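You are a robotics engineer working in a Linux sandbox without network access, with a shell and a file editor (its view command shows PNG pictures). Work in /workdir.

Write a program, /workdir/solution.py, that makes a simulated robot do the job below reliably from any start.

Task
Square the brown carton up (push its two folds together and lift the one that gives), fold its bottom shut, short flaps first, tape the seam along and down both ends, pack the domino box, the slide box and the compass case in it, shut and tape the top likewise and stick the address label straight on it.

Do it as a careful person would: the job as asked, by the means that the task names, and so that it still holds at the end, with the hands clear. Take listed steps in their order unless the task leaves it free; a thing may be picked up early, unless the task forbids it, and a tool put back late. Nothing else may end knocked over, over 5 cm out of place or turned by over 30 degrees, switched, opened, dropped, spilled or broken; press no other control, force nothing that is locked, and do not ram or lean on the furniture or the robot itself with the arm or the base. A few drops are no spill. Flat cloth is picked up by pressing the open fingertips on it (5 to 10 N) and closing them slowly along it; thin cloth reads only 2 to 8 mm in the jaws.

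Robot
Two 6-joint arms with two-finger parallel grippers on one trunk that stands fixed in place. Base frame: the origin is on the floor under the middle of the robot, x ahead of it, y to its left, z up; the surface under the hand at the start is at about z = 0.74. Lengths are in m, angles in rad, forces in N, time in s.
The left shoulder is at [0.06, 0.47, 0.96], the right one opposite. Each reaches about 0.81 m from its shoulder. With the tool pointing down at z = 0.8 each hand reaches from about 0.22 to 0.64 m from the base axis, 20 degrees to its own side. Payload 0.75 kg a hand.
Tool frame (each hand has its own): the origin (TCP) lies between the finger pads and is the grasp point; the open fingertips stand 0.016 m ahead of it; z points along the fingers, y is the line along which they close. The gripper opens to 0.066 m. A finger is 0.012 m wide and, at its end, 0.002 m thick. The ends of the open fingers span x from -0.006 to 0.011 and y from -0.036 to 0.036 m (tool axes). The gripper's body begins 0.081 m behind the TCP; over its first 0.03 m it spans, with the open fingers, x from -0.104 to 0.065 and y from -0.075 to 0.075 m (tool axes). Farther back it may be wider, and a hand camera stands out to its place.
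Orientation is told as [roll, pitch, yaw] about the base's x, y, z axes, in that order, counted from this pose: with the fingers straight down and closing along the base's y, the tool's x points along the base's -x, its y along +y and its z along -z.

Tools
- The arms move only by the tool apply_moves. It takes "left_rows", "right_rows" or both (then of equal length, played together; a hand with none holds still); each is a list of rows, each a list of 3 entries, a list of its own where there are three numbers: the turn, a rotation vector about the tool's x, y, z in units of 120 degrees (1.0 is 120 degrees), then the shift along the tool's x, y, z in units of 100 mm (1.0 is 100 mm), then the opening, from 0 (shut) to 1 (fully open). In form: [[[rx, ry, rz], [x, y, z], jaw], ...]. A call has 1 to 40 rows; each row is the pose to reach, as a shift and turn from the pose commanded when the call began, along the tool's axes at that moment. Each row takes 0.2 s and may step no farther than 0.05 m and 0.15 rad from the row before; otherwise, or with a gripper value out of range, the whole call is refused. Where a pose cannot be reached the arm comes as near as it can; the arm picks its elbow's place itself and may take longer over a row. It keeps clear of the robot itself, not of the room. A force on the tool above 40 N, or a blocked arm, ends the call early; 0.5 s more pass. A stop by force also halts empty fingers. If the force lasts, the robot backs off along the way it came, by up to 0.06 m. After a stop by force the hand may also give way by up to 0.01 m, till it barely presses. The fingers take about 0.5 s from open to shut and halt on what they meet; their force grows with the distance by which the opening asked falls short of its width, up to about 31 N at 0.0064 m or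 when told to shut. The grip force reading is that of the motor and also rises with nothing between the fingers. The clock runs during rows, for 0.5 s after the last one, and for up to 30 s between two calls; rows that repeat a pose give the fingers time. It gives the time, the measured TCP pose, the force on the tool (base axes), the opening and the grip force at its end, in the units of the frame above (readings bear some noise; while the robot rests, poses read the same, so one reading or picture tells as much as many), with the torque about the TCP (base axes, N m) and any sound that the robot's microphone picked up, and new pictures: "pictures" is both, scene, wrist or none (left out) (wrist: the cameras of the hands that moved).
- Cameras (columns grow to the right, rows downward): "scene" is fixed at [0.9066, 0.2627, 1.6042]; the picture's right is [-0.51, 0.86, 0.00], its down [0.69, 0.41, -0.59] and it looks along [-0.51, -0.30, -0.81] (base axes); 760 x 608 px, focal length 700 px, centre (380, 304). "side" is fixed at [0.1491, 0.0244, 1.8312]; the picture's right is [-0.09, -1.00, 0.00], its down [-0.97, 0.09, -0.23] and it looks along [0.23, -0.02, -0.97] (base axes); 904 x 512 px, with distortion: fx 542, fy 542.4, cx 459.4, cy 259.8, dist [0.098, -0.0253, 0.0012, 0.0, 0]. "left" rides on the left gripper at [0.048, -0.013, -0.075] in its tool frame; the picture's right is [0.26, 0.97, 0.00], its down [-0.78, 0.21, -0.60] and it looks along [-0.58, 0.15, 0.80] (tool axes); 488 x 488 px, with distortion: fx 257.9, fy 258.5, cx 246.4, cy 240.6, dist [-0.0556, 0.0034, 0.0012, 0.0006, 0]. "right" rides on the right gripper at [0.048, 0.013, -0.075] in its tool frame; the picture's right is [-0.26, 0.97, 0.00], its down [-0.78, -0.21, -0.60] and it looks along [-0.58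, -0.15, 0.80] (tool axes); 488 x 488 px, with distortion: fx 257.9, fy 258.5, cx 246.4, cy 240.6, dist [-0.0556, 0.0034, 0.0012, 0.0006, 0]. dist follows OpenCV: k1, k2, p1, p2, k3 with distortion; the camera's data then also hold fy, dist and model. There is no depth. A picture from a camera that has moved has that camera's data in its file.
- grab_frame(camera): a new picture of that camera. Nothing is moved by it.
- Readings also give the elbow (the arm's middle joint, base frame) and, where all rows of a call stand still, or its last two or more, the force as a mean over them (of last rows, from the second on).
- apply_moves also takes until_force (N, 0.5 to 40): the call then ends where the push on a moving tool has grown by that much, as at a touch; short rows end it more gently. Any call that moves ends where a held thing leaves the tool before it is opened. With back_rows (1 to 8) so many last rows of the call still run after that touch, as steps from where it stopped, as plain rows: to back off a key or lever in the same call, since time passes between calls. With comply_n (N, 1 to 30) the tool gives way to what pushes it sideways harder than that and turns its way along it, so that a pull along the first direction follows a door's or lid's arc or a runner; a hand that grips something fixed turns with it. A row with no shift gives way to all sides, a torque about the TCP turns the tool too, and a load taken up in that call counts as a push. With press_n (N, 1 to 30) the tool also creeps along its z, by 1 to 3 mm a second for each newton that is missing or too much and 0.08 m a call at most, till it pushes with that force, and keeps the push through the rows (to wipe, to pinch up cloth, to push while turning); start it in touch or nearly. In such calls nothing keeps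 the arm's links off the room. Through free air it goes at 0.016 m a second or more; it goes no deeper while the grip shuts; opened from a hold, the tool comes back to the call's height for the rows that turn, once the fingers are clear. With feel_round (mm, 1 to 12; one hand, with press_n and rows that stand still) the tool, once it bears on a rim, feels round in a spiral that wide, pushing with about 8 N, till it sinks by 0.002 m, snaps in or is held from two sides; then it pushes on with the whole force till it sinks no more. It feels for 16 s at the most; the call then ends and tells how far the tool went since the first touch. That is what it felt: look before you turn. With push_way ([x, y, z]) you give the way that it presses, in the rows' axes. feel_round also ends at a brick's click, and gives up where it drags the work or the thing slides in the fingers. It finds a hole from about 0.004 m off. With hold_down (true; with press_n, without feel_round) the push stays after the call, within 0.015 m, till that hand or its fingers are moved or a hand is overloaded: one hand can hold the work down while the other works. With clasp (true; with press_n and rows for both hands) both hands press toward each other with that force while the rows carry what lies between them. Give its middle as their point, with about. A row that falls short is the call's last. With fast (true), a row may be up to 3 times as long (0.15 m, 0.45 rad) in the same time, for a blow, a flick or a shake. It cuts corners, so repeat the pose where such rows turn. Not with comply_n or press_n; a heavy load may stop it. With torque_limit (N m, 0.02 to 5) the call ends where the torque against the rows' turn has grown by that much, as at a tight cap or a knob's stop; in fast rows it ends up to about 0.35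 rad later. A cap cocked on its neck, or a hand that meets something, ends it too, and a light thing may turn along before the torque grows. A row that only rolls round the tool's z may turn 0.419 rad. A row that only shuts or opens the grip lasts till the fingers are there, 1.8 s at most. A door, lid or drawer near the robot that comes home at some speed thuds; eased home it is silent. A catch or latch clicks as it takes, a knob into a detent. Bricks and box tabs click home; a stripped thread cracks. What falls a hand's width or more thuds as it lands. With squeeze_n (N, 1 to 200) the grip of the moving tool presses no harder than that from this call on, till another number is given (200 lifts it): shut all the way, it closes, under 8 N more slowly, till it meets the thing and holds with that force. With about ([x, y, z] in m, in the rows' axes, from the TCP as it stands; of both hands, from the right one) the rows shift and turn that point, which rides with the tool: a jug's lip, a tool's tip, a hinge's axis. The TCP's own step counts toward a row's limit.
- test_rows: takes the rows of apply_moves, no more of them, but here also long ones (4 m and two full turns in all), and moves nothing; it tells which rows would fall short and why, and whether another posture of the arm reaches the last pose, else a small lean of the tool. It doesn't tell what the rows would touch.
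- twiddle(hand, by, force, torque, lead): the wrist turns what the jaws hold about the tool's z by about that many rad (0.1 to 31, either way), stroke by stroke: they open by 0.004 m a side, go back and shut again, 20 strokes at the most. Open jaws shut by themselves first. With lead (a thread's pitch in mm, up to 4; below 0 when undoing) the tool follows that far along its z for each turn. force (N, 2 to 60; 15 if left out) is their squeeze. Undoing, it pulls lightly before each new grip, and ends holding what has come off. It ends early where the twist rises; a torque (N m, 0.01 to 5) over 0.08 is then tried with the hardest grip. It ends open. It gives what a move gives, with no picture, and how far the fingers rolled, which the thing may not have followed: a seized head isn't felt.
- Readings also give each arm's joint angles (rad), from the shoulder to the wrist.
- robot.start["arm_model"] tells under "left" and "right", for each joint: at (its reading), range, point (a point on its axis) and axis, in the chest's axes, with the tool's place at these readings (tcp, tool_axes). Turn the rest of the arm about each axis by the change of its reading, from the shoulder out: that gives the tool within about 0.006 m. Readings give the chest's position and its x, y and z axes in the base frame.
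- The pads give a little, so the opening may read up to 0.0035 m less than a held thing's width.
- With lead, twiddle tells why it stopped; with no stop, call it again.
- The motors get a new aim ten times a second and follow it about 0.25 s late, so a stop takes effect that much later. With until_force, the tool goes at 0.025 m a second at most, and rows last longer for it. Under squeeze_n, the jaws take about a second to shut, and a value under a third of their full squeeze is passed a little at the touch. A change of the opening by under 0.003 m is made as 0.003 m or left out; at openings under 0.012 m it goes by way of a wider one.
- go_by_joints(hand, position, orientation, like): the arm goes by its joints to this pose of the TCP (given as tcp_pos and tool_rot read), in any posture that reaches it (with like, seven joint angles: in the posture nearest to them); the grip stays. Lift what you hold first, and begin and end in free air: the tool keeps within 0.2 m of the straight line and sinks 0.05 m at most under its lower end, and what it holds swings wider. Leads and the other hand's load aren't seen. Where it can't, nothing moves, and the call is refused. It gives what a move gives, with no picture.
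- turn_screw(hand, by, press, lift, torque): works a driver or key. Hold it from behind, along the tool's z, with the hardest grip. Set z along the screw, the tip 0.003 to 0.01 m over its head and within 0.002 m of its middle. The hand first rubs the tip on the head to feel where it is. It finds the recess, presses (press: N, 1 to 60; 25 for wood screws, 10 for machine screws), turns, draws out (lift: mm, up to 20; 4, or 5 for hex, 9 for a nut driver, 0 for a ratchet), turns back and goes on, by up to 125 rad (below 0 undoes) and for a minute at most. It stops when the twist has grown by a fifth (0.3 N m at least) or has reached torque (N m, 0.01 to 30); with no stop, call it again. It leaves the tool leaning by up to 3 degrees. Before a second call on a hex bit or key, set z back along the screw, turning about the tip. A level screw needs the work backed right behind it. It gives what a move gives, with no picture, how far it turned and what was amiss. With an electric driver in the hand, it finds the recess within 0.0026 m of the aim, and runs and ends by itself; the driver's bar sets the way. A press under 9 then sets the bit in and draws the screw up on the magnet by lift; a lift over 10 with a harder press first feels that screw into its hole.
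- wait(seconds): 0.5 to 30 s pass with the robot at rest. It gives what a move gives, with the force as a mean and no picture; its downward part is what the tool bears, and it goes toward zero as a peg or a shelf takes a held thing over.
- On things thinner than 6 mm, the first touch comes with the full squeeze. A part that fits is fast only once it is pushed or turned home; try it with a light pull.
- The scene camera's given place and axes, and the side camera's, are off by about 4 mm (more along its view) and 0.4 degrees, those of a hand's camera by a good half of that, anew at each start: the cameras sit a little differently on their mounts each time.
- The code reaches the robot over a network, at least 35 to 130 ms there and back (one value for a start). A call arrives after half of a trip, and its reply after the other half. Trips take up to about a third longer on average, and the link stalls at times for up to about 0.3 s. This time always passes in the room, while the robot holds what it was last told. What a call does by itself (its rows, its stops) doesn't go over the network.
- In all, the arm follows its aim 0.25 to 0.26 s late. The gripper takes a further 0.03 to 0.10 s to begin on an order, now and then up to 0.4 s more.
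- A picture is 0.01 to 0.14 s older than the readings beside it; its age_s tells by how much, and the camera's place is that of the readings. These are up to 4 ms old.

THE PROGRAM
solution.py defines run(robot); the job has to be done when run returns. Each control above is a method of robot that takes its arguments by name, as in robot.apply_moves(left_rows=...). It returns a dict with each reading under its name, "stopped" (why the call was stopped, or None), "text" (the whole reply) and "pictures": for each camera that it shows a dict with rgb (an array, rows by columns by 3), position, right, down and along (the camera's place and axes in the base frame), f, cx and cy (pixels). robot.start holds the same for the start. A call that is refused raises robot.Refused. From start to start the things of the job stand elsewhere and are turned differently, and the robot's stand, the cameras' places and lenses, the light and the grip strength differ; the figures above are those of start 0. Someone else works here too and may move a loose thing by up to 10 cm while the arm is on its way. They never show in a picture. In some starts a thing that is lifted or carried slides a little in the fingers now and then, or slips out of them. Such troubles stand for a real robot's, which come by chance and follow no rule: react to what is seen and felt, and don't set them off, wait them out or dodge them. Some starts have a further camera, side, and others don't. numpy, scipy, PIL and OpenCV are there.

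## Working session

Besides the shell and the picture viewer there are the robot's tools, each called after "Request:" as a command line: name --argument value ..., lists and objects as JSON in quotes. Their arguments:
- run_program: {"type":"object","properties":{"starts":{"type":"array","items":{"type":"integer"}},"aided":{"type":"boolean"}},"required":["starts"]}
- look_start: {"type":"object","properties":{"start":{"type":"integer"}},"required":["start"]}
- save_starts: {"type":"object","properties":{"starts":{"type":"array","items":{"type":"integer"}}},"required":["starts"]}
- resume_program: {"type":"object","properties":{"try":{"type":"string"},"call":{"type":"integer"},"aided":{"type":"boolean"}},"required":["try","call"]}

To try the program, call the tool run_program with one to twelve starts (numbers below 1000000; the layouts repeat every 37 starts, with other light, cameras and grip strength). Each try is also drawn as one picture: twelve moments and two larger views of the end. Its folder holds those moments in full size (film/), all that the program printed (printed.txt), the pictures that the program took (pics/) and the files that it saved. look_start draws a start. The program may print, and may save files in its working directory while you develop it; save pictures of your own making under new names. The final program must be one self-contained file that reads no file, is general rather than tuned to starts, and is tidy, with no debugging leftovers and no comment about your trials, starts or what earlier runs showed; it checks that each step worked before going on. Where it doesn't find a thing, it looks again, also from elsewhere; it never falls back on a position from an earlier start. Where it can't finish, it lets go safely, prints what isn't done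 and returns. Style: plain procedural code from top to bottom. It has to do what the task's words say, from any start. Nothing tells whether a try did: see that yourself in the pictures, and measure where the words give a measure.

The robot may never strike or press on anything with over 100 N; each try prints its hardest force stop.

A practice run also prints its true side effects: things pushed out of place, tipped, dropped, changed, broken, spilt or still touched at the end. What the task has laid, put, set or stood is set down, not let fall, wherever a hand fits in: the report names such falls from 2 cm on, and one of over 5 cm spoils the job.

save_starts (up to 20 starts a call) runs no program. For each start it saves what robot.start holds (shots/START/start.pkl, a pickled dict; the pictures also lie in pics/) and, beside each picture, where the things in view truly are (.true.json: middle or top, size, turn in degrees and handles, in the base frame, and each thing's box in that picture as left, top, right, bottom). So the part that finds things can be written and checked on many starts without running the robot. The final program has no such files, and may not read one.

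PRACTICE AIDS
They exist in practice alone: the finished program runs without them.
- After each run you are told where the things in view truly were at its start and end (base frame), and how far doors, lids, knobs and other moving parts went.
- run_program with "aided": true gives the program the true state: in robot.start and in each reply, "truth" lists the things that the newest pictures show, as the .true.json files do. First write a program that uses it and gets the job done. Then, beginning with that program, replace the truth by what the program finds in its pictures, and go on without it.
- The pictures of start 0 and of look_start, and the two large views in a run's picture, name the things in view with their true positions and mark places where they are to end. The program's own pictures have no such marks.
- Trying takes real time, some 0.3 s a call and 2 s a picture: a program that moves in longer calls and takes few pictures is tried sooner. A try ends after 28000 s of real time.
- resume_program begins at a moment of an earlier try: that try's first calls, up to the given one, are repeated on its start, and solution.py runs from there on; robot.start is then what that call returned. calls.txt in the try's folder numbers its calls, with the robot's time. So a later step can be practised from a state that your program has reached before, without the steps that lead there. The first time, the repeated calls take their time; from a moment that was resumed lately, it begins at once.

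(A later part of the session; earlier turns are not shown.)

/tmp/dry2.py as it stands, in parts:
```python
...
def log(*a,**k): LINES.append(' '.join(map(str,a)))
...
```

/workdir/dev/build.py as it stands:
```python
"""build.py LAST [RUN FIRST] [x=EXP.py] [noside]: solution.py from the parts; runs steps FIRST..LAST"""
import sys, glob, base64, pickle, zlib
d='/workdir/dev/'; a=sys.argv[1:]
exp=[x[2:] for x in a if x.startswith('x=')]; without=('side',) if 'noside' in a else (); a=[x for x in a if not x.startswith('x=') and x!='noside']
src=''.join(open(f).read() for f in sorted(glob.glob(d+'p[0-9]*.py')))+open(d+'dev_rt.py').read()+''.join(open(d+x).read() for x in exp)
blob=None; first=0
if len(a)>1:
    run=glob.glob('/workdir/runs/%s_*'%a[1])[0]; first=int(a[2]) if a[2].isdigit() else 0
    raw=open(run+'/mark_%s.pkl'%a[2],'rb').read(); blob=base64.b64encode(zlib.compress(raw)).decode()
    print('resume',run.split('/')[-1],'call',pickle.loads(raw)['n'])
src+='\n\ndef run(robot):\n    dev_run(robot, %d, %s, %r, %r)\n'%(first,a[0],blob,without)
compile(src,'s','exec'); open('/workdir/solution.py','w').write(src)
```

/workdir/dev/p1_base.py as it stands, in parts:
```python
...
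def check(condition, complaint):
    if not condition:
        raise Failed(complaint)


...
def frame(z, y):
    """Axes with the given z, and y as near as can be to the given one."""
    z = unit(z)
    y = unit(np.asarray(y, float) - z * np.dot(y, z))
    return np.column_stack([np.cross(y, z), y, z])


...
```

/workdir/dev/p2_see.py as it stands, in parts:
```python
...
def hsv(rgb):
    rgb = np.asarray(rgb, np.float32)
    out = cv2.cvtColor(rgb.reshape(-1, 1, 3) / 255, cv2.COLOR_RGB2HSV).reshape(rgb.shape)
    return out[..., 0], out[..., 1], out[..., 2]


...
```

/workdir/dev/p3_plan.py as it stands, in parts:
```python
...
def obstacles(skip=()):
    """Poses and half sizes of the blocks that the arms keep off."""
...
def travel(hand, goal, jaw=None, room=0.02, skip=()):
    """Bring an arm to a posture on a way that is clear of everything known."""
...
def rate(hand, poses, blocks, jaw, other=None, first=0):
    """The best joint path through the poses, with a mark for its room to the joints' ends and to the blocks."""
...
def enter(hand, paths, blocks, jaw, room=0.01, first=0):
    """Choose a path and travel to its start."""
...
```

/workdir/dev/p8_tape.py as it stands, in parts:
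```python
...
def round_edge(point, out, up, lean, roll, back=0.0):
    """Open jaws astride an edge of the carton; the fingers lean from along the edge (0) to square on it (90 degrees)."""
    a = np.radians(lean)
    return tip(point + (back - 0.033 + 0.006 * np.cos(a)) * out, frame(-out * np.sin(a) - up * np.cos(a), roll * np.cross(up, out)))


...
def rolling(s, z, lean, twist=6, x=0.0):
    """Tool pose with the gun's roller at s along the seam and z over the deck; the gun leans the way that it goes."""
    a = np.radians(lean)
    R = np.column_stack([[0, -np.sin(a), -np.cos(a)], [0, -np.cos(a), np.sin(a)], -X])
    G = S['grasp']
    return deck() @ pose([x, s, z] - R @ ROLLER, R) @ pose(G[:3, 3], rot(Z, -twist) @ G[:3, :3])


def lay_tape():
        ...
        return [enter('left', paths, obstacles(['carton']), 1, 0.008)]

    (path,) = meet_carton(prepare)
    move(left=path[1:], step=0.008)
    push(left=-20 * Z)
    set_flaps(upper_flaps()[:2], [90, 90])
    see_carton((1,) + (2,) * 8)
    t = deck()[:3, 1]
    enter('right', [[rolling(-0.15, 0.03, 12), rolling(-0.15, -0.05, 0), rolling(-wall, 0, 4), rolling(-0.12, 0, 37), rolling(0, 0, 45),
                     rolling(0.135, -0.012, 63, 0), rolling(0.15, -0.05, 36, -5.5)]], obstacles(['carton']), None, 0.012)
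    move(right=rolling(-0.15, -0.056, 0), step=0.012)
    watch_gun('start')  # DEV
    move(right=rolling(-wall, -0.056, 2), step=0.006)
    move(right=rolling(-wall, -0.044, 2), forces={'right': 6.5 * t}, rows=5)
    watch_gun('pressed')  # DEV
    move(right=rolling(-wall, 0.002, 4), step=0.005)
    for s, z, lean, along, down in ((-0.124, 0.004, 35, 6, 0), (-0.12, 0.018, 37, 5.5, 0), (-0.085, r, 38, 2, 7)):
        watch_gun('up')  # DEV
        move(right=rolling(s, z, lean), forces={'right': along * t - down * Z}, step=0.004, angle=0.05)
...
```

```bash
cd /workdir/dev; sed -n 55,100p h1.py; sed -n 115,260p h1.py
```

```text
        mark, q = rate(hand, path, blocks, jaw, other)
        if q is not None: out.append((mark + 0.1 * -(R[:, 2] @ faces[1][:3, 2]), q, path))
    out = sorted(out, key=lambda o: -o[0])[:n]
    for m, q, p in out: log(hand, round(m, 2), p[0][:3, 2], p[0][:3, 1], np.degrees(q[0]).round())
    return out[0]
def deck():
    """Frame on the middle of the carton's upper opening: x away from the robot, y to the left, z up."""
    T = S['carton']; y = T[:3, 0] * np.sign(T[1, 0])
    return pose(T[:3, 3] + (HEIGHT / 2 + CARD / 2) * Z, frame(Z, y))
def flap_of(way):
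    P = plates(S['carton'], S['shape'])
    return (4 if S['carton'][2, 2] > 0 else 8) + int(np.argmax(P[:4, :3, 2] @ way))
def set_flap(k, angle):
    sh = S['shape'].copy(); sh[k - 3] = np.radians(angle); note_carton(S['carton'], sh)
def straddle(psi, lean=55, radius=0.042, y=0.062, jaw=1.0, alpha=None):
    """left hand, deck frame"""
    a = np.radians(psi); span = 0.066 * jaw
    outer = np.array([BREADTH / 2 + CARD / 2 - radius * np.sin(a) + 0.006 * np.cos(a), 0, radius * np.cos(a) + 0.005 * np.sin(a) - 0.002])
    L = np.radians(lean); z = np.array([0, -np.sin(L), -np.cos(L)]); up = np.array([0, -np.cos(L), np.sin(L)])
    al = np.arcsin(outer[2] / 0.066 / np.sin(L)) if alpha is None else np.radians(alpha)
    yy = X * np.cos(al) + up * np.sin(al)
    outer[1] = y + 0.066 * yy[1]
    return outer - span / 2 * yy, z, yy
def own_side(hand):
    return deck() @ pose(R=rot(Z, 90 + 90 * SIGN[hand]))
def fork(hand, roll, psi, rho, lean=50, y=0.07, back=0.0):
    R = frame(rot(X, -lean) @ -Z, roll * X)
    return own_side(hand) @ pose([BREADTH / 2 + CARD / 2, 0, -CARD / 2], rot(Y, -psi)) @ tip(np.array([0, y, rho]) - back * R[:, 2], R)
def plan_fork(hand):
    options = []
    for roll in (1, -1):
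        path = [fork(hand, roll, 0, 0.055), fork(hand, roll, 0, -0.003)] + [fork(hand, roll, p, r, l) for p, r, l in ((15, -0.003, 50), (30, 0.005, 52), (45, 0.02, 60), (60, 0.04, 72))]
        path += [fork(hand, roll, 55, 0.045, 72, back=0.06)]
        options.append((*rate(hand, path, obstacles(['carton']), 0.5), path))
    log([o[0] for o in options])
    return max(options, key=lambda o: o[0])[1:]
def sweep(hand, roll, psi, y=0.02, rho=0.056, lean=48):
    """closed fingertips on the outside of the hand's own long flap"""
    a = np.radians(psi); R = rot(Z, -np.interp(psi, [0, 50], [15, 0])) @ frame(rot(X, -lean) @ -Z, roll * X)
    p = [BREADTH / 2 + CARD / 2 - rho * np.sin(a) + 0.005 * np.cos(a), y, rho * np.cos(a) + 0.006 * np.sin(a) - CARD / 2]
    return own_side(hand) @ tip(p, R)
def best(hand, paths, blocks, jaw, other=None):
    options = [(*rate(hand, p, blocks, jaw, other), p) for p in paths]
    log(hand, [round(float(o[0]), 2) for o in options])
    return max(options, key=lambda o: o[0])[1:]
ROLLER=np.array([0.141,-0.05,0])
    q = joints(hand); c = nearest(hand, S['cmd'][hand], q, NOMINAL)
    lag = c + sag(hand, q) - q - lead(hand, q, np.zeros(3))
    J = np.column_stack([lead(hand, q, e) - lead(hand, q, np.zeros(3)) for e in np.eye(3)])
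    w = 1 / np.array([0.004, 0.013, 0.008, 0.004, 0.004, 0.01])
    return np.linalg.lstsq(J * w[:, None], lag * w, rcond=None)[0]
def true_roller(G):
    t = LINK.get('truth', {}).get('blue tape gun')
    if not t: return
    off = np.array([-0.004, 0.0015, 0]); T = tool('right') @ inv(G)
    c, h = apply(inv(T), t['centre'] + off), apply(inv(T), t['handles'][0] + off)
    v = c - h; yaw = np.arctan2(v[1], v[0]) - np.arctan2(0.017, 0.093); pit = np.arctan2(-v[2], np.hypot(v[0], v[1]))
    Tt = T @ pose(c, turn([0, 0, yaw]) @ turn([0, pit, 0]))
    log('     roller kin', np.round(apply(inv(deck()) @ T, ROLLER) * 1000), 'true', np.round(apply(inv(deck()) @ Tt, ROLLER) * 1000), 'twist %.1f pitch %.1f lean %.0f' % (np.degrees(yaw), np.degrees(pit), np.degrees(np.arctan2(-Tt[:3, 0] @ S.get('t', deck()[:3, 1]), -Tt[2, 0]))), 'push', np.round(felt('right') @ deck()[:3, :3], 1))
def on_corner(T, sx, sy, roll, lean, z=0.012, back=0.0):
    """open jaws round an upright edge of the carton; T has its z up"""
    out = unit([sx, sy, 0]); R = frame(-out * np.sin(np.radians(lean)) - Z * np.cos(np.radians(lean)), roll * np.cross(Z, out))
    return T @ tip(np.array([sx * (LENGTH / 2 + CARD), sy * (BREADTH / 2 + CARD), z]) + (back - 0.033 + 0.006 * np.cos(np.radians(lean))) * out, R)
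def turn_carton(goal, push=6, lift=0.0):
    """goal: deck frame"""
    start = deck() @ pose([0, 0, -0.05], rot(Z, 90)); goal = goal @ pose([0, 0, -0.05], rot(Z, 90))
    way = [between(start, goal, t) for t in np.linspace(0, 1, int(gap(start, goal)[1] / 0.2) + 3)]
    P = {}
    for h in HANDS:
        c = (-SIGN[h], SIGN[h])
        paths = [[shifted(on_corner(start, *c, r, l, 0.028, 0.025), 0.02 * Z)] + [on_corner(T, *c, r, l, 0.028) for T in way] + [shifted(on_corner(goal, *c, r, l, 0.028, 0.025), 0.02 * Z)] for r in (1, -1) for l in (20, 30, 40, 50)]
        own = [min([clearance(h, q, S['things']['carton'], 1, first=14) for q in postures(h, p[1])] or [-1]) for p in paths]; log(np.round(own, 3))
        q, P[h] = best(h, [p for p, o in zip(paths, own) if o > 0.008], obstacles(['carton']), 1)
        travel(h, q[0], 1, 0.01)
    move(*(P[h][1] for h in HANDS), step=0.008)
    for k, T in enumerate(way):
        f = T[:3, :3] @ unit([LENGTH, -BREADTH, 0]) * push
        move(*(P[h][k + 1] for h in HANDS), forces={h: SIGN[h] * f for h in HANDS}, step=0.012, angle=0.06, rows=4)
        if LINK.get('film'): peek()
    if lift:
        move(*(shifted(P[h][-2], lift * Z) for h in HANDS), step=0.005); peek(); call('wait', seconds=4); peek(); move(*(P[h][-2] for h in HANDS), step=0.005)
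    move(forces={h: 0 * Z for h in HANDS}, rows=4)
    move(*(P[h][-1] for h in HANDS), step=0.012)
    note_carton(goal @ inv(start) @ S['carton'])
def true_grip():
    t = LINK['truth']['blue tape gun']; off = np.array([-0.004, 0.0015, 0]); T = tool('right')
    c, h = apply(inv(T), t['centre'] + off), apply(inv(T), t['handles'][0] + off)
    v = c - h; lam = np.arctan2(v[2], v[0]); x = np.array([np.cos(lam), 0, np.sin(lam)])
    G = inv(pose(c, np.column_stack([x, -Y, np.cross(x, -Y)])))
    log('     grip: lambda %.1f' % np.degrees(lam), 'tcp in gun', np.round(G[:3, 3] * 1000, 1), 'dy', round(v[1] * 1000, 1))
    return G
GUN_BALLS = np.array([[x, -0.017, 0, 0.018] for x in np.arange(-0.14, -0.03, 0.025)] + [[0.036 + 0.032 * np.cos(a), 0.0085 + 0.032 * np.sin(a), z, 0.024] for a in np.arange(0, 6.2, 0.785) for z in (-0.008, 0.008)] + [[x, y, z, 0.017] for x, y in ((0.10, -0.03), (0.125, -0.025), (0.137, -0.046)) for z in (-0.014, 0.014)])
def load_gun(G):
    S['G'] = G; S['load']['right'] = np.c_[apply(inv(G), GUN_BALLS[:, :3]), GUN_BALLS[:, 3]]
    S['point']['right'] = apply(inv(G), ROLLER); S['weight']['right'] = (apply(inv(G), [0.02, 0, 0]), 3.4)
def apart(ql, qr):
    a, b = loaded_balls('left', ql), loaded_balls('right', qr)
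    return np.min(cdist(a[0], b[0]) - a[1][:, None] - b[1])
def side_press(s, z=0.0, lean=50, roll=1, x=0.06):
    return deck() @ tip([x, s, z + 0.003], frame(rot(Y, lean) @ -Z, roll * Y))
def eye_on(hand, eyes, target, skip=()):
    blocks, other = obstacles(skip), other_arm(hand)
    for eye in np.reshape(eyes, (-1, 3)):
        opts = [rate(hand, [camera_on(hand, eye, np.array(target) + d, u)], blocks, 1, other) for d in (0 * Z, -0.07 * Z) for u in (Z, -Z, X, -X, Y, -Y, unit(X + Y), unit(X - Y), unit(-X + Y), unit(-X - Y))]
        m, q = max(opts, key=lambda o: o[0]); log('eye', m)
        if m > 0.05: travel(hand, q[0], 1); return look(hand)
def flip_way(start, goal, sense, top=0.98, mid=None):
    """start, goal: frames on the clasp's middle, y along the diagonal toward the left hand, z up. Gives (frame, roll, lean share)"""
    mid = planar(*(mid if mid is not None else (start[:2, 3] + goal[:2, 3]) / 2), 0, top)
    way = [(start, 0, 0), (shifted(start, 0.03 * Z), 0, 0), (between(shifted(start, (top - start[2, 3]) * Z), mid, 0.4), 0, 0.6)]
    way += [(mid, sense * a, 1) for a in range(0, 181, 15)]
    return way + [(between(shifted(goal, (top - goal[2, 3]) * Z), mid, 0.4), sense * 180, 0.6), (shifted(goal, 0.03 * Z), sense * 180, 0), (goal, sense * 180, 0)]
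HALF = np.array([LENGTH / 2 + CARD, BREADTH / 2 + CARD])
def clasp_pose(hand, F, roll_by, lean, roll, back=0.0):
    """hand on the corner at -+y of the frame"""
    s = -SIGN[hand]; out = rot(Y, roll_by) @ rot(Z, -(45 - np.degrees(np.arctan2(HALF[1], HALF[0])))) @ (s * Y)
    up = rot(Y, roll_by) @ Z; flip = np.sign(up[2]) if abs(up[2]) > 0.9 else 0
    R = frame(-out * np.sin(np.radians(lean)) - flip * up * np.cos(np.radians(lean)), roll * np.cross(up, out))
    return F @ tip(s * Y * np.linalg.norm(HALF) + (back - 0.033 + 0.006 * np.cos(np.radians(lean))) * out, R)
G0 = pose([-0.058, -0.017, -0.008], DOWN @ rot(Z, 180))
def gun_arc(gun):
    return [shifted(gun @ G0, 0.2 * np.sin(a) * Z + 0.2 * (1 - np.cos(a)) * gun[:3, 0]) for a in np.radians([0, 15, 30, 45, 58])]
def put_gun(gun):
    arc = gun_arc(gun); top = shifted(arc[-1], 0.04 * Z)
    q, path = best('right', [[top] + arc[::-1]], FURN(), 0.3)
    travel('right', q[0], None, 0.015); look('scene')
    move(right=arc[:1:-1], step=0.012); look('scene'); S['weight'].pop('right'); S['point'].pop('right'); S['load'].pop('right')
    move(right=arc[1::-1], step=0.008); settle(right=arc[0]); peek('gun')
    grip(right=0.7); move(right=shifted(arc[0], 0.1 * Z), step=0.02); peek('gun')
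    S['things']['gun'] = ([gun], [np.array([0.155, 0.063, 0.03])])
def FURN():
    return np.array([pose([0, 0, -5])]), np.array([[0.1, 0.1, 0.1]])
def flip_carton(goal_xy, lean=50, push=6):
    d0 = np.arctan2(HALF[1], HALF[0]); start = deck() @ pose([0, 0, -0.078], turn(-d0 * Z)); goal = planar(*goal_xy, d0, TABLE + 0.078 + 0.0035)
    way = flip_way(start, goal, 1); P = {}
    for h in HANDS:
        q, P[h] = best(h, [[clasp_pose(h, start, 0, lean, r, 0.04)] + [clasp_pose(h, F, a, lean + (90 - lean) * k, r) for F, a, k in way] + [clasp_pose(h, goal, 180, lean, r, 0.04)] for r in (1, -1)], obstacles(['carton']), 1)
        travel(h, q[0], 1, 0.01)
    move(*(P[h][1] for h in HANDS), step=0.008)
    for k, (F, a, _) in enumerate(way):
        if 3 < k < 15 and k % 3: continue
        ks = slice(k - 1, k + 2) if 3 < k <= 15 else slice(k + 1, k + 2)
        move(*(P[h][ks] for h in HANDS), forces={h: SIGN[h] * push * F[:3, 1] for h in HANDS}, step=0.012, angle=0.08, rows=2 if 3 < k <= 15 else 4)
        if LINK.get('film'): peek(cam='scene')
    move(forces={h: 0 * Z for h in HANDS}, rows=4)
    move(*(P[h][-1] for h in HANDS), step=0.012)
    note_carton(goal @ pose(R=rot(Y, 180)) @ inv(start) @ S['carton'])
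GOODS = {'domino box': np.array([0.0625, 0.026, 0.018]), 'slide box': np.array([0.05, 0.0275, 0.018]), 'compass case': np.array([0.035, 0.028, 0.015])}
OFF = np.array([-0.004, 0.0012, 0])
def true_item(name, default):
    t = LINK.get('truth', {}).get(name)
    x, y, yaw = default if t is None else (*t['centre'][:2], t['yaw'])
    return planar(x + OFF[0], y + OFF[1], np.radians(yaw), TABLE + GOODS[name][2])
def pack(hand, name, item, x, s, z, beta, depth=0.014, tau=28, reach_x=0.043):
    half = GOODS[name]; D = deck()
    G = tip([reach_x - x, 0, half[2] - depth], rot(Y, -tau) @ DOWN)
    end = D @ pose([x, s, 0], rot(X, beta)); end[2, 3] = z + half[2]
    blocks = obstacles([name])
    q, path = best(hand, [[shifted(item @ pose(R=rot(Z, a)) @ G, d * Z) for d in (0.06, 0, 0.1)] for a in (0, 180)], blocks, 1, other_arm(hand))
    travel(hand, q[0], 1, 0.012); move(**{hand: shifted(path[1], 0.022 * Z)}, step=0.015); settle(**{hand: shifted(path[1], 0.022 * Z)})
    move(**{hand: path[1]}, step=0.008); settle(**{hand: path[1]}); grip(**{hand: 0}, rest=5); log('held', width(hand), LINK['last'][hand + '_gripper_force'])
    del S['things'][name]
    S['load'][hand] = np.c_[apply(inv(G), [[a, 0, 0] for a in np.linspace(-1, 1, 5) * (half[0] - 0.02)]), [0.033] * 5]
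    move(**{hand: path[2]}, step=0.012); peek(name, cam='scene')
    above = shifted(end @ G, (0.95 - z) * Z)
    q, _ = best(hand, [[above, end @ G]], obstacles(['carton']), 0.85)
    travel(hand, q[0], None, 0.015); settle(**{hand: above}); peek(name); look(hand)
    t = LINK.get('truth', {}).get(name)
    if t: log('   in hand', np.round(apply(G @ inv(tool(hand)), t['centre'] + OFF) * 1000, 1))
    S['load'].pop(hand); log('clear', [round(clearance(hand, nearest(hand, shifted(end @ G, d * Z), q[0]), S['things']['carton'], 1) * 1000) for d in (0.08, 0.06, 0.04, 0.02, 0)])
    LINK['quiet'] = False
    for d in (0.08, 0.03, 0):
        move(**{hand: shifted(end @ G, d * Z)}, step=0.012); settle(**{hand: shifted(end @ G, d * Z)}, tries=1)
    peek(name); look('scene')
    grip(**{hand: 1}); peek(name)
    LINK['quiet'] = True
    move(**{hand: above}, step=0.02); peek(name); park(hand)
def on_short(hand, roll, angle, lean, rho=0.048, x=0.0, opening=0.0):
    """fingertips on the outside of the short flap at the hand's own end; they are spread across the carton"""
    a = np.radians(angle); R = frame(rot(X, -lean) @ -Z, roll * X)
    n = np.array([0, np.cos(a), np.sin(a)])
    p = np.array([x, LENGTH / 2 + CARD / 2 - rho * np.sin(a), rho * np.cos(a) - 1.5 * CARD]) + n * (CARD / 2 + 0.0055 * abs(n @ R[:, 0]))
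    return own_side(hand) @ tip(p, R)
def close_flaps():
    D = deck(); near = flap_of(-D[:3, 0]); far = flap_of(D[:3, 0]); A = flap_of(-D[:3, 1]); B = flap_of(D[:3, 1])
    angles = (-25, 0, 20, 45, 70, 90, 108); P = {}
    for h, k in zip(HANDS, (B, A)):
        q, P[h] = best(h, [[on_short(h, r, a, 48) for a in angles] for r in (1, -1)], but(k, k % 4), 0.5)
        travel(h, q[0], 0.5, 0.012)
    move(*(P[h][1:4] for h in HANDS), step=0.006); peek()
    move(*(P[h][4:] for h in HANDS), step=0.006); peek(); call('wait', seconds=8)
    move(right=P['right'][-2:2:-1] + [shifted(P['right'][3], 0.03 * Z - 0.02 * D[:3, 1])], step=0.012); peek()
```

```bash
cd /workdir/dev; grep -l "gun_at" old/x*.py; cat old/$(cd old; grep -l "gun_at" x*.py | sort -V | tail -1); sed -n 260,330p h1.py
```

```text
old/x18.py
old/x19.py
old/x20.py
old/x23.py
old/x24.py
old/x25.py
old/x26.py
old/x27.py
old/x28.py
old/x29.py
old/x5.py
old/x6.py
def experiment(robot):
    LINK['quiet'] = 2
    G = S['G']; D = deck(); t = D[:3, 1]
    def at(s, z, L, tw=6, x=0): return gun_at(apply(D, [x, s, z]), t, L) @ pose(G[:3, 3], rot(Z, -tw) @ G[:3, :3])
    def see(*c): look('scene', *c); true_roller(G); log('         ', heard())
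    def side(x, s, az, z=0): return D @ tip([x, s, z + 0.003], rot(Z, az) @ frame(rot(Y, 52) @ -Z, Y))
    F = 6.5; e = 0.114; r = 0.0125 - 0.002
    move(left=hold_flaps(0.01, 0, 55, -1), forces={'left': -8 * Z}, step=0.012); move(forces={'left': -20 * Z}, rows=3)
    move(right=at(-e - r, -0.05, 2), step=0.006); move(forces={'right': F * t}, rows=5); see()
    move(right=at(-e - r, 0.002, 4), step=0.005); see()
    for s, z, L, fs, fz in ((-0.124, 0.004, 35, 6, 0), (-0.12, 0.018, 37, 5.5, 0), (-0.09, r, 38, 2, -7)):
        move(right=at(s, z, L), forces={'right': fs * t + fz * Z}, step=0.004, angle=0.05); see()
    move(left=hold_flaps(0.08, 0, 55, -1), right=at(-0.03, r, 42), forces={'left': -10 * Z}, step=0.008); see('left')
    if tool('right')[0, 3] > 0.36: return
    move(left=shifted(aimed('left'), 0.025 * Z), forces={'left': 0 * Z}, rows=4)
    way = [S['aim']['left']]
    for T in (side(0.045, 0.09, 75, 0.025), side(0.058, 0.07, 30, 0.025), side(0.058, 0.03, 0, 0.025)): way.append(nearest('left', T, way[-1]))
    swing({'left': way[1:]}, {'left': 0}); move(left=side(0.058, 0.03, 0), step=0.008)
    move(forces={'left': -20 * Z}, rows=4); see('left')
    move(jaws={'right': 0}); mark('half')
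    move(right=at(0.105, r, 50), step=0.006); see()
    move(right=at(0.120, r - 0.002, 50), forces={'right': -5 * Z}, step=0.003); see()
    move(right=at(0.135, 0.010, 55, 0), forces={'right': 0 * Z}, step=0.004, rows=4); see()
    move(right=at(0.135, -0.012, 63, 0, 0.004), step=0.005, angle=0.05); see()
    move(right=at(e + r, -0.012, 63, 0, 0.004), step=0.004); see(); move(right=at(e + r, -0.014, 60, -5.5, 0.006), forces={'right': -F * t}, rows=6); see()
    move(right=at(e + r, -0.05, 60, -5.5, 0.006), step=0.005); see('left')
    move(jaws={'right': 0}); mark('down')
    for L in (50, 44, 38): move(right=at(e + r + (60 - L) * 0.0002, -0.05, L, -5.5, 0.006), forces={'right': -4 * t}, step=0.004, angle=0.04); see()
    move(right=at(0.15, -0.05, 36, -5.5), forces={'right': 0 * Z}, step=0.005); see()
    move(right=at(0.14, 0.05, 45, -5.5), step=0.008); move(right=at(0.05, 0.09, 45, -5.5)); see('side'); show('carton')
    move(jaws={'right': 0}); mark('cut')
    move(left=shifted(aimed('left'), 0.04 * Z), forces={'left': 0 * Z}, rows=4)
    eye_on('left', apply(D, [0.2, -0.17, 0.08]), apply(D, [0, -0.114, -0.03]))
    eye_on('left', apply(D, [[0.12, 0.22, 0.1], [0.15, 0.2, 0.08]]), apply(D, [0, 0.114, -0.03]))
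    move(right=P['right'][-2:2:-1] + [shifted(P['right'][3], 0.03 * Z - 0.02 * D[:3, 1])], step=0.012); peek()
    set_flap(A, 62); set_flap(B, 105)
    f = lambda roll, psi, rho=-0.002, **k: fork('right', roll, psi, rho, 40, 0.078, **k)
    qr, pr = best('right', [[f(r, 0, 0.06), f(r, 0), f(r, 18), f(r, 36), f(r, 54), f(r, 20), f(r, 20, back=0.1)] for r in (1, -1)], obstacles(['carton']), 0.5)
    travel('right', qr[0], 0.4, 0.008); move(right=pr[1], step=0.01); peek(); grip(right=0); peek()
    move(right=pr[2:5], step=0.006, angle=0.05); peek(); look('scene')
    set_flap(A, 90); set_flap(B, 90); set_flap(near, 50)
    move(left=[P['left'][-2], shifted(P['left'][-2], 0.06 * Z + 0.06 * D[:3, 1])], step=0.012); peek()
    q, path = best('left', [[sweep('left', r, a) for a in (-22, 0, 20, 40, 60, 75, 90)] for r in (1, -1)], but(far, far % 4), 0, other_arm('left'))
    travel('left', q[0], 0, 0.008)
    move(left=path[1:4], step=0.006); peek()
    move(left=path[4:], step=0.006); move(forces={'left': -10 * Z}, rows=3); peek(); set_flap(far, 90)
    move(right=pr[5], step=0.006, angle=0.05); grip(right=0.35); peek(); move(right=pr[6], step=0.01); peek(); set_flap(near, 25)
    q, path = best('right', [[sweep('right', r, a) for a in (0, 20, 40, 60, 75, 90)] for r in (1, -1)], but(near, near % 4), 0, other_arm('right'))
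    travel('right', q[0], 0, 0.008)
    move(right=path[1:], step=0.006); move(forces={'right': -10 * Z}, rows=3); peek(); set_flap(near, 90); look('scene')
    call('wait', seconds=30)
    move(*(shifted(aimed(h), 0.07 * Z - 0.03 * SIGN[h] * Y) for h in HANDS), forces={h: 0 * Z for h in HANDS}, step=0.01); peek()
    set_flap(near, 53); set_flap(far, 53)
def take_gun(gun):
    arc = gun_arc(gun)
    q, path = best('right', [[shifted(arc[0], 0.09 * Z)] + arc + [shifted(arc[-1], 0.1 * Z)]], obstacles(['gun']), 0.8)
    travel('right', q[0], 0.8); move(right=arc[0], step=0.015); settle(right=arc[0]); grip(right=0, rest=6)
    move(right=arc[1:], step=0.012); del S['things']['gun']
    G = pose([-0.0606, -0.017, -0.013], rot(Y, -46.2) @ DOWN @ rot(Z, 180)); load_gun(G)
    move(right=path[-1]); look('scene', 'side', 'right')
    if 'truth' in LINK: true_grip()
def tape_seam():
    G = S['G']; D = deck(); t = D[:3, 1]; near = flap_of(-D[:3, 0]); far = flap_of(D[:3, 0])
    def at(s, z, L, tw=6, x=0): return gun_at(apply(D, [x, s, z]), t, L) @ pose(G[:3, 3], rot(Z, -tw) @ G[:3, :3])
    def see(*c): look('scene', *c); true_roller(G); log('         ', heard())
    def side(x, s, az, z=0): return D @ tip([x, s, z + 0.003], rot(Z, az) @ frame(rot(Y, 52) @ -Z, Y))
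    F = 6.5; e = 0.114; r = 0.0125 - 0.002
    q, path = best('left', [[hold_flaps(0.01, z, 55, -1) for z in (0.07, 0.03, 0)]], obstacles(['carton']), 1)
    travel('left', q[0], 1, 0.008); move(left=path[1:], step=0.008); move(forces={'left': -20 * Z}, rows=4); peek(); set_flap(near, 90); set_flap(far, 90)
    q, path = best('right', [[at(-0.15, 0.03, 12), at(-0.15, -0.05, 0), at(-0.11, 0, 10), at(-0.1, 0, 40), at(0, 0, 45), at(0.12, 0, 55), at(0.135, -0.012, 63), at(0.12, -0.05, 60)]], FURN(), 0.3); log(np.degrees(q[::3]).round())
    travel('right', q[0], None, 0.012); move(right=at(-0.15, -0.05, 0), step=0.012); see()
    move(right=at(-e - r, -0.05, 2), step=0.006); move(forces={'right': F * t}, rows=5); see()
    move(right=at(-e - r, 0.002, 4), step=0.005); see()
    for s, z, L, fs, fz in ((-0.124, 0.004, 35, 6, 0), (-0.12, 0.018, 37, 5.5, 0), (-0.09, r, 38, 2, -7)):
        move(right=at(s, z, L), forces={'right': fs * t + fz * Z}, step=0.004, angle=0.05); see()
    move(left=hold_flaps(0.08, 0, 55, -1), right=at(-0.03, r, 42), forces={'left': -10 * Z}, step=0.008); see('left')
    move(left=shifted(aimed('left'), 0.025 * Z), forces={'left': 0 * Z}, rows=4)
    way = [S['aim']['left']]
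    for T in (side(0.045, 0.09, 75, 0.025), side(0.058, 0.07, 30, 0.025), side(0.058, 0.03, 0, 0.025)): way.append(nearest('left', T, way[-1]))
    log(np.degrees(way).round())
    swing({'left': way[1:]}, {'left': 0}); move(left=side(0.058, 0.03, 0), step=0.008)
    move(forces={'left': -20 * Z}, rows=4); see('left')
    move(jaws={'right': 0}); mark('half')
    move(right=at(0.105, r, 50), step=0.006); see()
    move(right=at(0.120, r - 0.002, 50), forces={'right': -5 * Z}, step=0.003); see()
    move(right=at(0.135, 0.010, 55, 0), forces={'right': 0 * Z}, step=0.004, rows=4); see()
    move(right=at(0.135, -0.012, 63, 0, 0.008), step=0.005, angle=0.05); see()
    move(right=at(e + r, -0.012, 63, 0, 0.008), step=0.004); see(); move(right=at(e + r, -0.014, 60, -5.5, 0.012), forces={'right': -F * t}, rows=6); see()
    move(right=at(e + r, -0.05, 60, -5.5, 0.012), step=0.005); see('left')
    for L in (50, 44, 38): move(right=at(e + r + (60 - L) * 0.0002, -0.05, L, -5.5, 0.012), forces={'right': -4 * t}, step=0.004, angle=0.04); see()
    move(right=at(0.15, -0.05, 36, -5.5), forces={'right': 0 * Z}, step=0.005); see()
    move(right=at(0.14, 0.05, 45, -5.5), step=0.008); move(right=at(0.05, 0.09, 45, -5.5)); see('side'); show('carton')
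    move(left=shifted(aimed('left'), 0.04 * Z), forces={'left': 0 * Z}, rows=4)
    move(jaws={'right': 0}); mark('cut')
```

```bash
cd /workdir/dev; python3 - <<'E'
import re
p='p8_tape.py'; s=open(p).read()
s=s.replace("0.006 * np.cos(a)) * out, frame(-out","0.006 * abs(np.cos(a))) * out, frame(-out")
s=s.replace("""    enter('right', [[rolling(-0.15, 0.03, 12), rolling(-0.15, -0.05, 0), rolling(-wall, 0, 4), rolling(-0.12, 0, 37), rolling(0, 0, 45),
                     rolling(0.135, -0.012, 63, 0), rolling(0.15, -0.05, 36, -5.5)]], obstacles(['carton']), None, 0.012)
""","""    mark, q = rate('right', [rolling(-0.15, 0.03, 12), rolling(-0.15, -0.05, 0), rolling(-wall, 0, 4), rolling(-0.12, 0, 37), rolling(0, 0, 45),
                             rolling(0.135, -0.012, 63, 0), rolling(0.15, -0.05, 36, -5.5)], obstacles(['carton']), None)
    log('  enter right lay_tape', round(mark, 2))  # DEV
    check(q is not None, 'the tape gun does not reach the seam')
    travel('right', q[0], None, 0.012)
""")
open(p,'w').write(s)
E
python3 build.py 14; (python3 /tmp/dry2.py n $(seq 0 2 36) > /tmp/d0.txt 2>&1 &) ; python3 /tmp/dry2.py n $(seq 1 2 36) > /tmp/d1.txt 2>&1; sleep 15; sort -n /tmp/d0.txt /tmp/d1.txt | cut -c1-260
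```

```text
0 ok t=886 cpu 11 l-fold_other_flaps:-0.06 l-turn_over:-0.02 l-fold_other_flaps:-0.05
1 ok t=913 cpu 12 l-fold_other_flaps:-0.06 l-turn_over:-0.02 l-pack_box:-0.03 l-fold_other_flaps:-0.05
2 ok t=901 cpu 11 l-fold_other_flaps:-0.06 l-turn_over:-0.02 l-fold_other_flaps:-0.05
3 ok t=895 cpu 12 l-fold_other_flaps:-0.06 l-turn_over:-0.02 l-fold_other_flaps:-0.05
4 ok t=920 cpu 12 l-fold_other_flaps:-0.06 l-turn_over:-0.02 l-fold_other_flaps:-0.05
5 ok t=840 cpu 11 l-fold_other_flaps:-0.06 l-turn_over:-0.02 l-fold_other_flaps:-0.05
6 step 2 there is no free place for the compass case t=0 cpu 1
7 ok t=842 cpu 11 l-fold_other_flaps:-0.06 l-turn_over:-0.02 l-pack_box:-0.09 l-fold_other_flaps:-0.05
8 ok t=858 cpu 11 r-square_up:0.08 l-fold_other_flaps:-0.06 l-turn_over:-0.02 l-fold_other_flaps:-0.05
9 ok t=841 cpu 10 l-fold_other_flaps:-0.06 l-turn_over:-0.02 l-fold_other_flaps:-0.05
10 ok t=862 cpu 10 l-fold_other_flaps:-0.06 l-turn_over:-0.02 l-pack_box:-0.04 l-fold_other_flaps:-0.05
11 ok t=840 cpu 11 l-fold_other_flaps:-0.06 l-turn_over:-0.02 l-fold_other_flaps:-0.05
12 ok t=855 cpu 11 l-fold_other_flaps:-0.06 l-turn_over:-0.02 l-fold_other_flaps:-0.05
13 ok t=891 cpu 11 l-fold_other_flaps:-0.06 l-turn_over:-0.02 l-fold_other_flaps:-0.05
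14 ok t=874 cpu 11 l-fold_other_flaps:-0.06 l-turn_over:-0.02 l-pack_box:0.03 l-fold_other_flaps:-0.05
15 ok t=833 cpu 10 l-fold_other_flaps:-0.06 l-turn_over:-0.02 l-pack_box:0.02 l-fold_other_flaps:-0.05
16 ok t=870 cpu 10 l-square_up:-0.18 l-fold_other_flaps:-0.06 l-turn_over:-0.02 l-fold_other_flaps:-0.05
17 ok t=836 cpu 11 l-fold_other_flaps:-0.06 l-turn_over:-0.02 l-fold_other_flaps:-0.05
18 ok t=841 cpu 11 l-fold_other_flaps:-0.06 l-turn_over:-0.02 l-fold_other_flaps:-0.05
19 ok t=837 cpu 11 r-square_up:0.09 l-fold_other_flaps:-0.06 l-turn_over:-0.02 l-fold_other_flaps:-0.05
20 ok t=939 cpu 12 l-fold_other_flaps:-0.06 l-turn_over:-0.02 l-fold_other_flaps:-0.05
21 ok t=851 cpu 11 l-fold_other_flaps:-0.06 l-turn_over:-0.02 l-fold_other_flaps:-0.05
22 ok t=925 cpu 11 l-fold_other_flaps:-0.06 l-turn_over:-0.02 l-fold_other_flaps:-0.05
23 ok t=839 cpu 10 l-square_up:0.08 l-fold_other_flaps:-0.06 l-turn_over:-0.02 l-fold_other_flaps:-0.05
24 ok t=868 cpu 11 l-fold_other_flaps:-0.06 l-turn_over:-0.02 l-fold_other_flaps:-0.05
25 ok t=890 cpu 11 l-fold_other_flaps:-0.06 l-turn_over:-0.02 l-pack_box:-0.03 l-fold_other_flaps:-0.05
26 ok t=925 cpu 12 l-fold_other_flaps:-0.06 l-turn_over:-0.02 l-pack_box:0.02 l-fold_other_flaps:-0.05
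27 ok t=871 cpu 11 r-square_up:0.09 l-fold_other_flaps:-0.06 l-turn_over:-0.02 l-fold_other_flaps:-0.05
28 ok t=857 cpu 10 r-square_up:0.07 l-fold_other_flaps:-0.06 l-turn_over:-0.02 l-fold_other_flaps:-0.05
29 ok t=839 cpu 9 l-square_up:0.06 l-fold_other_flaps:-0.06 l-turn_over:-0.02 l-pack_box:-0.03 l-fold_other_flaps:-0.05
30 ok t=876 cpu 10 l-fold_other_flaps:-0.06 l-turn_over:-0.02 l-fold_other_flaps:-0.05
31 ok t=861 cpu 11 r-square_up:0.09 l-fold_other_flaps:-0.06 l-turn_over:-0.02 l-pack_box:0.03 l-fold_other_flaps:-0.05
32 ok t=872 cpu 11 r-square_up:0.09 l-fold_other_flaps:-0.06 l-turn_over:-0.02 l-fold_other_flaps:-0.05
33 ok t=872 cpu 11 l-fold_other_flaps:-0.06 l-turn_over:-0.02 l-pack_box:0.03 l-fold_other_flaps:-0.05
34 ok t=839 cpu 11 l-fold_other_flaps:-0.06 l-turn_over:-0.02 l-fold_other_flaps:-0.05
35 ok t=912 cpu 11 l-fold_other_flaps:-0.06 l-turn_over:-0.02 l-fold_other_flaps:-0.05
36 ok t=839 cpu 9 r-square_up:0.09 l-fold_other_flaps:-0.06 l-turn_over:-0.02 l-fold_other_flaps:-0.05
```

Request:
run_program --starts '[9,0]' --aided true

```text
start 9: the program ran to its end; ended at 96 s after 64 calls; force stops 0; side effects: none; picture: runs/063_start9/film.png
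truly, at the start (base frame, m): brown carton middle [0.45, 0.067, 0.742], turned -90.0 degrees; domino box middle [0.402, 0.382, 0.758], turned 126.0 degrees; brown carton inside top [0.408, 0.067, 0.818], turned -90.0 degrees; slide box middle [0.284, 0.271, 0.758], turned -89.0 degrees; compass case middle [0.492, -0.448, 0.755], turned -164.0 degrees; address label middle [0.526, 0.308, 0.815], turned -90.0 degrees; brown carton back bottom flap middle [0.364, -0.082, 0.751], turned to 0.0 degrees (shut 90.0, open 0.0); label feeder middle [0.561, 0.307, 0.777], turned -90.0 degrees; brown carton back wall middle [0.45, -0.082, 0.751], turned to 178.0 degrees (shut 90.0, open 0.0); brown carton front bottom flap middle [0.364, 0.067, 0.742], turned to 0.0 degrees (shut 90.0, open 0.0); brown carton back top flap middle [0.536, -0.082, 0.751], turned to 0.0 degrees (shut 90.0, open 0.0); brown carton left bottom flap middle [0.368, 0.103, 0.748], turned to 0.0 degrees (shut 90.0, open 0.0); blue tape gun middle [0.454, -0.304, 0.769], turned 10.0 degrees; brown carton left wall middle [0.45, 0.103, 0.748], turned to 2.0 degrees (shut 90.0, open 0.0); brown carton front top flap middle [0.536, 0.067, 0.742], turned to 0.0 degrees (shut 90.0, open 0.0); brown carton left top flap middle [0.532, 0.103, 0.748], turned to 0.0 degrees (shut 90.0, open 0.0)
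truly, at the end (base frame, m): brown carton middle [0.45, 0.067, 0.742], turned -90.0 degrees; domino box middle [0.402, 0.382, 0.758], turned 126.0 degrees; brown carton inside top [0.408, 0.067, 0.818], turned -90.0 degrees; slide box middle [0.284, 0.271, 0.758], turned -89.0 degrees; compass case middle [0.492, -0.448, 0.755], turned -164.0 degrees; address label middle [0.526, 0.308, 0.815], turned -90.0 degrees; blue tape gun middle [0.454, -0.304, 0.769], turned 10.0 degrees
truly, parts that move: brown carton back bottom flap turns from 90 (shut) to 0 (open) degrees: 0 at the start, 0 to 0 on the way, 0 at the end; brown carton back wall turns from 90 (shut) to 0 (open) degrees: 178 at the start, 178 to 178 on the way, 178 at the end; brown carton front bottom flap turns from 90 (shut) to 0 (open) degrees: 0 at the start, 0 to 0 on the way, 0 at the end; brown carton back top flap turns from 90 (shut) to 0 (open) degrees: 0 at the start, 0 to 0 on the way, 0 at the end; brown carton left bottom flap turns from 90 (shut) to 0 (open) degrees: 0 at the start, 0 to 0 on the way, 0 at the end; brown carton left wall turns from 90 (shut) to 0 (open) degrees: 2 at the start, 2 to 2 on the way, 2 at the end; brown carton front top flap turns from 90 (shut) to 0 (open) degrees: 0 at the start, 0 to 0 on the way, 0 at the end; brown carton left top flap turns from 90 (shut) to 0 (open) degrees: 0 at the start, 0 to 0 on the way, 0 at the end
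FAIL error("OpenCV(4.12.0) /io/opencv/modules/imgproc/src/color.cpp:199: error: (-215:Assertion failed) !_src.empty() in function 'cvtColor'\n")

start 0: the program ran to its end; ended at 109 s after 65 calls; force stops 0; side effects: none; picture: runs/063_start0/film.png
truly, at the start (base frame, m): brown carton middle [0.463, 0.032, 0.742], turned -105.0 degrees; domino box middle [0.446, 0.289, 0.758], turned -109.0 degrees; brown carton inside top [0.422, 0.043, 0.818], turned -105.0 degrees; slide box middle [0.312, 0.182, 0.758], turned -107.0 degrees; compass case middle [0.447, -0.521, 0.755], turned -160.0 degrees; address label middle [0.557, 0.266, 0.815], turned -120.0 degrees; brown carton back wall middle [0.424, -0.113, 0.751], turned to 178.0 degrees (shut 90.0, open 0.0); brown carton back bottom flap middle [0.341, -0.091, 0.751], turned to 0.0 degrees (shut 90.0, open 0.0); brown carton back top flap middle [0.508, -0.135, 0.751], turned to 0.0 degrees (shut 90.0, open 0.0); brown carton left bottom flap middle [0.392, 0.087, 0.748], turned to 0.0 degrees (shut 90.0, open 0.0); brown carton front bottom flap middle [0.379, 0.054, 0.742], turned to 0.0 degrees (shut 90.0, open 0.0); brown carton left wall middle [0.471, 0.066, 0.748], turned to 2.0 degrees (shut 90.0, open 0.0); blue tape gun middle [0.427, -0.365, 0.769], turned 11.0 degrees; label feeder middle [0.588, 0.248, 0.777], turned -120.0 degrees; brown carton front top flap middle [0.546, 0.01, 0.742], turned to 0.0 degrees (shut 90.0, open 0.0); brown carton left top flap middle [0.551, 0.045, 0.748], turned to 0.0 degrees (shut 90.0, open 0.0)
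truly, at the end (base frame, m): brown carton middle [0.463, 0.032, 0.742], turned -105.0 degrees; domino box middle [0.446, 0.289, 0.758], turned -109.0 degrees; brown carton inside top [0.422, 0.043, 0.818], turned -105.0 degrees; slide box middle [0.312, 0.182, 0.758], turned -107.0 degrees; compass case middle [0.447, -0.521, 0.755], turned -160.0 degrees; address label middle [0.557, 0.266, 0.815], turned -120.0 degrees; blue tape gun middle [0.427, -0.365, 0.769], turned 11.0 degrees
truly, parts that move: brown carton back wall turns from 90 (shut) to 0 (open) degrees: 178 at the start, 178 to 178 on the way, 178 at the end; brown carton back bottom flap turns from 90 (shut) to 0 (open) degrees: 0 at the start, 0 to 0 on the way, 0 at the end; brown carton back top flap turns from 90 (shut) to 0 (open) degrees: 0 at the start, 0 to 0 on the way, 0 at the end; brown carton left bottom flap turns from 90 (shut) to 0 (open) degrees: 0 at the start, 0 to 0 on the way, 0 at the end; brown carton front bottom flap turns from 90 (shut) to 0 (open) degrees: 0 at the start, 0 to 0 on the way, 0 at the end; brown carton left wall turns from 90 (shut) to 0 (open) degrees: 2 at the start, 2 to 2 on the way, 2 at the end; brown carton front top flap turns from 90 (shut) to 0 (open) degrees: 0 at the start, 0 to 0 on the way, 0 at the end; brown carton left top flap turns from 90 (shut) to 0 (open) degrees: 0 at the start, 0 to 0 on the way, 0 at the end
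FAIL error("OpenCV(4.12.0) /io/opencv/modules/imgproc/src/color.cpp:199: error: (-215:Assertion failed) !_src.empty() in function 'cvtColor'\n")
```

```bash
cd /workdir/dev; cat lg.sh; cut -c1-200 ../runs/063_start9/log.txt | head -30; python3 - <<'E'
p='p2_see.py'; s=open(p).read()
s=s.replace("""    out = cv2.cvtColor(rgb.reshape(-1, 1, 3) / 255, cv2.COLOR_RGB2HSV).reshape(rgb.shape)
""","""    out = cv2.cvtColor(rgb.reshape(-1, 1, 3) / 255, cv2.COLOR_RGB2HSV).reshape(rgb.shape) if rgb.size else rgb
""")
open(p,'w').write(s)
E
python3 build.py 14 063_start9 1 2>&1 | tail -1; sed -i "s/glob.glob('\/workdir\/runs\/%s_\*'%a\[1\])\[0\]/(glob.glob('\/workdir\/runs\/%s_*'%a[1]) or glob.glob('\/workdir\/runs\/%s'%a[1].replace(':','_start')))[0]/" build.py; python3 build.py 14 063:9 1
```

```text
#!/bin/bash
# lg.sh [n lines] : log of the newest run
d=$(ls -d /workdir/runs/* | tail -1); cut -c1-${2:-200} $d/log.txt | tail -${1:-60}
flat [ 0.448  -0.002  -1.5708] 0.8313635
flat [ 0.448  -0.002  -1.5708] 0.8321868
flat [ 0.448  -0.002  -1.5708] 0.83165526
[[ 0.4462 -0.0066 -1.5743]]
167/184 128/151 72/73 88/98 88/91 80/97 78/87 106/117 62/77 89/105 111/125 78/82 93/98 97/108 102/103 86/92 74/93 94/97 101/116 83/94 118/123 87/105 76/95 60/69
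[-1.1  0.5 -0.1  3.5  0.7 -0.3 -0.4  4.1  1. ]
[ 0.2  0.6  0.  -0.7 -0.  -0.4 -2.6 -0.1  0.5]
OFF [-3.5782  1.4037  0.    ] yaw -0.2
STEP 0 finding the carton done t=91 real 74 
== MARK 1 56
FAIL olour(profile), is_robot(profile), inside(v, line, 1)
                        ~~~~~~^^^^^^^^^
  File "solution.py", line 787, in colour
    return np.choose(kind[keep].astype(int), [test(rgb) for _, test in parts])
                                              ~~~~^^^^^
  File "solution.py", line 705, in colour
    h, s, v = hsv(rgb)
              ~~~^^^^^
  File "solution.py", line 396, in hsv
    out = cv2.cvtColor(rgb.reshape(-1, 1, 3) / 255, cv2.COLOR_RGB2HSV).reshape(rgb.shape)
          ~~~~~~~~~~~~^^^^^^^^^^^^^^^^^^^^^^^^^^^^^^^^^^^^^^^^^^^^^^^^
cv2.error: OpenCV(4.12.0) /io/opencv/modules/imgproc/src/color.cpp:199: error: (-215:Assertion failed) !_src.empty() in function 'cvtColor'


     C [0.45, 0.067, 0.742] yaw -90.0 tilt 0 corner ? ? bottom ?,?,?,? top ?,?,?,?
IndexError: list index out of range
resume 063_start9 call 56
```

Request:
resume_program --try "063_start9" --call 56 --aided true

```text
start 9: the program ran to its end; ended at 328 s after 158 calls; force stops 1, the hardest at 40 N; side effects: none; picture: runs/064_start9/film.png
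truly, at the start (base frame, m): brown carton middle [0.45, 0.067, 0.742], turned -90.0 degrees; domino box middle [0.402, 0.382, 0.758], turned 126.0 degrees; brown carton inside top [0.408, 0.067, 0.818], turned -90.0 degrees; slide box middle [0.284, 0.271, 0.758], turned -89.0 degrees; compass case middle [0.492, -0.448, 0.755], turned -164.0 degrees; address label middle [0.526, 0.308, 0.815], turned -90.0 degrees; brown carton back bottom flap middle [0.364, -0.082, 0.751], turned to 0.0 degrees (shut 90.0, open 0.0); label feeder middle [0.561, 0.307, 0.777], turned -90.0 degrees; brown carton back wall middle [0.45, -0.082, 0.751], turned to 178.0 degrees (shut 90.0, open 0.0); brown carton front bottom flap middle [0.364, 0.067, 0.742], turned to 0.0 degrees (shut 90.0, open 0.0); brown carton back top flap middle [0.536, -0.082, 0.751], turned to 0.0 degrees (shut 90.0, open 0.0); brown carton left bottom flap middle [0.368, 0.103, 0.748], turned to 0.0 degrees (shut 90.0, open 0.0); blue tape gun middle [0.454, -0.304, 0.769], turned 10.0 degrees; brown carton left wall middle [0.45, 0.103, 0.748], turned to 2.0 degrees (shut 90.0, open 0.0); brown carton front top flap middle [0.536, 0.067, 0.742], turned to 0.0 degrees (shut 90.0, open 0.0); brown carton left top flap middle [0.532, 0.103, 0.748], turned to 0.0 degrees (shut 90.0, open 0.0)
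truly, at the end (base frame, m): brown carton middle [0.372, 0.028, 0.864], turned -105.0 degrees; domino box middle [0.402, 0.382, 0.758], turned 126.0 degrees; brown carton inside top [0.446, 0.009, 0.906], turned -105.0 degrees; slide box middle [0.284, 0.271, 0.758], turned -89.0 degrees; compass case middle [0.492, -0.448, 0.755], turned -164.0 degrees; address label middle [0.526, 0.308, 0.815], turned -90.0 degrees; brown carton right bottom flap middle [0.416, -0.114, 0.937], turned to 40.9 degrees (shut 90.0, open 0.0); brown carton front bottom flap middle [0.383, 0.025, 0.948], turned to 17.7 degrees (shut 90.0, open 0.0); brown carton left bottom flap middle [0.46, 0.086, 0.946], turned to -6.7 degrees (shut 90.0, open 0.0); brown carton right wall middle [0.398, -0.132, 0.864], turned to 60.5 degrees (shut 90.0, open 0.0); brown carton back bottom flap middle [0.497, -0.081, 0.947], turned to -22.5 degrees (shut 90.0, open 0.0); brown carton left wall middle [0.457, 0.083, 0.864], turned to 60.5 degrees (shut 90.0, open 0.0); brown carton back wall middle [0.483, -0.077, 0.864], turned to 119.4 degrees (shut 90.0, open 0.0); brown carton right top flap middle [0.398, -0.132, 0.781], turned to -0.5 degrees (shut 90.0, open 0.0); brown carton front top flap middle [0.375, 0.027, 0.778], turned to 4.5 degrees (shut 90.0, open 0.0); brown carton left top flap middle [0.457, 0.084, 0.781], turned to -1.1 degrees (shut 90.0, open 0.0)
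truly, parts that move: brown carton back bottom flap turns from 90 (shut) to 0 (open) degrees: 0 at the start, -45.1 to 0 on the way, -22.5 at the end; brown carton back wall turns from 90 (shut) to 0 (open) degrees: 178 at the start, 45 to 178 on the way, 119.4 at the end; brown carton front bottom flap turns from 90 (shut) to 0 (open) degrees: 0 at the start, -1.5 to 48.8 on the way, 17.7 at the end; brown carton back top flap turns from 90 (shut) to 0 (open) degrees: 0 at the start, -1.4 to 12.4 on the way, 1.2 at the end; brown carton left bottom flap turns from 90 (shut) to 0 (open) degrees: 0 at the start, -18.6 to 0 on the way, -6.7 at the end; brown carton left wall turns from 90 (shut) to 0 (open) degrees: 2 at the start, 2 to 135 on the way, 60.5 at the end; brown carton front top flap turns from 90 (shut) to 0 (open) degrees: 0 at the start, -5.6 to 16.2 on the way, 4.5 at the end; brown carton left top flap turns from 90 (shut) to 0 (open) degrees: 0 at the start, -3.2 to 1 on the way, -1.1 at the end
FAIL Failed('the carton is not as it should be')
```

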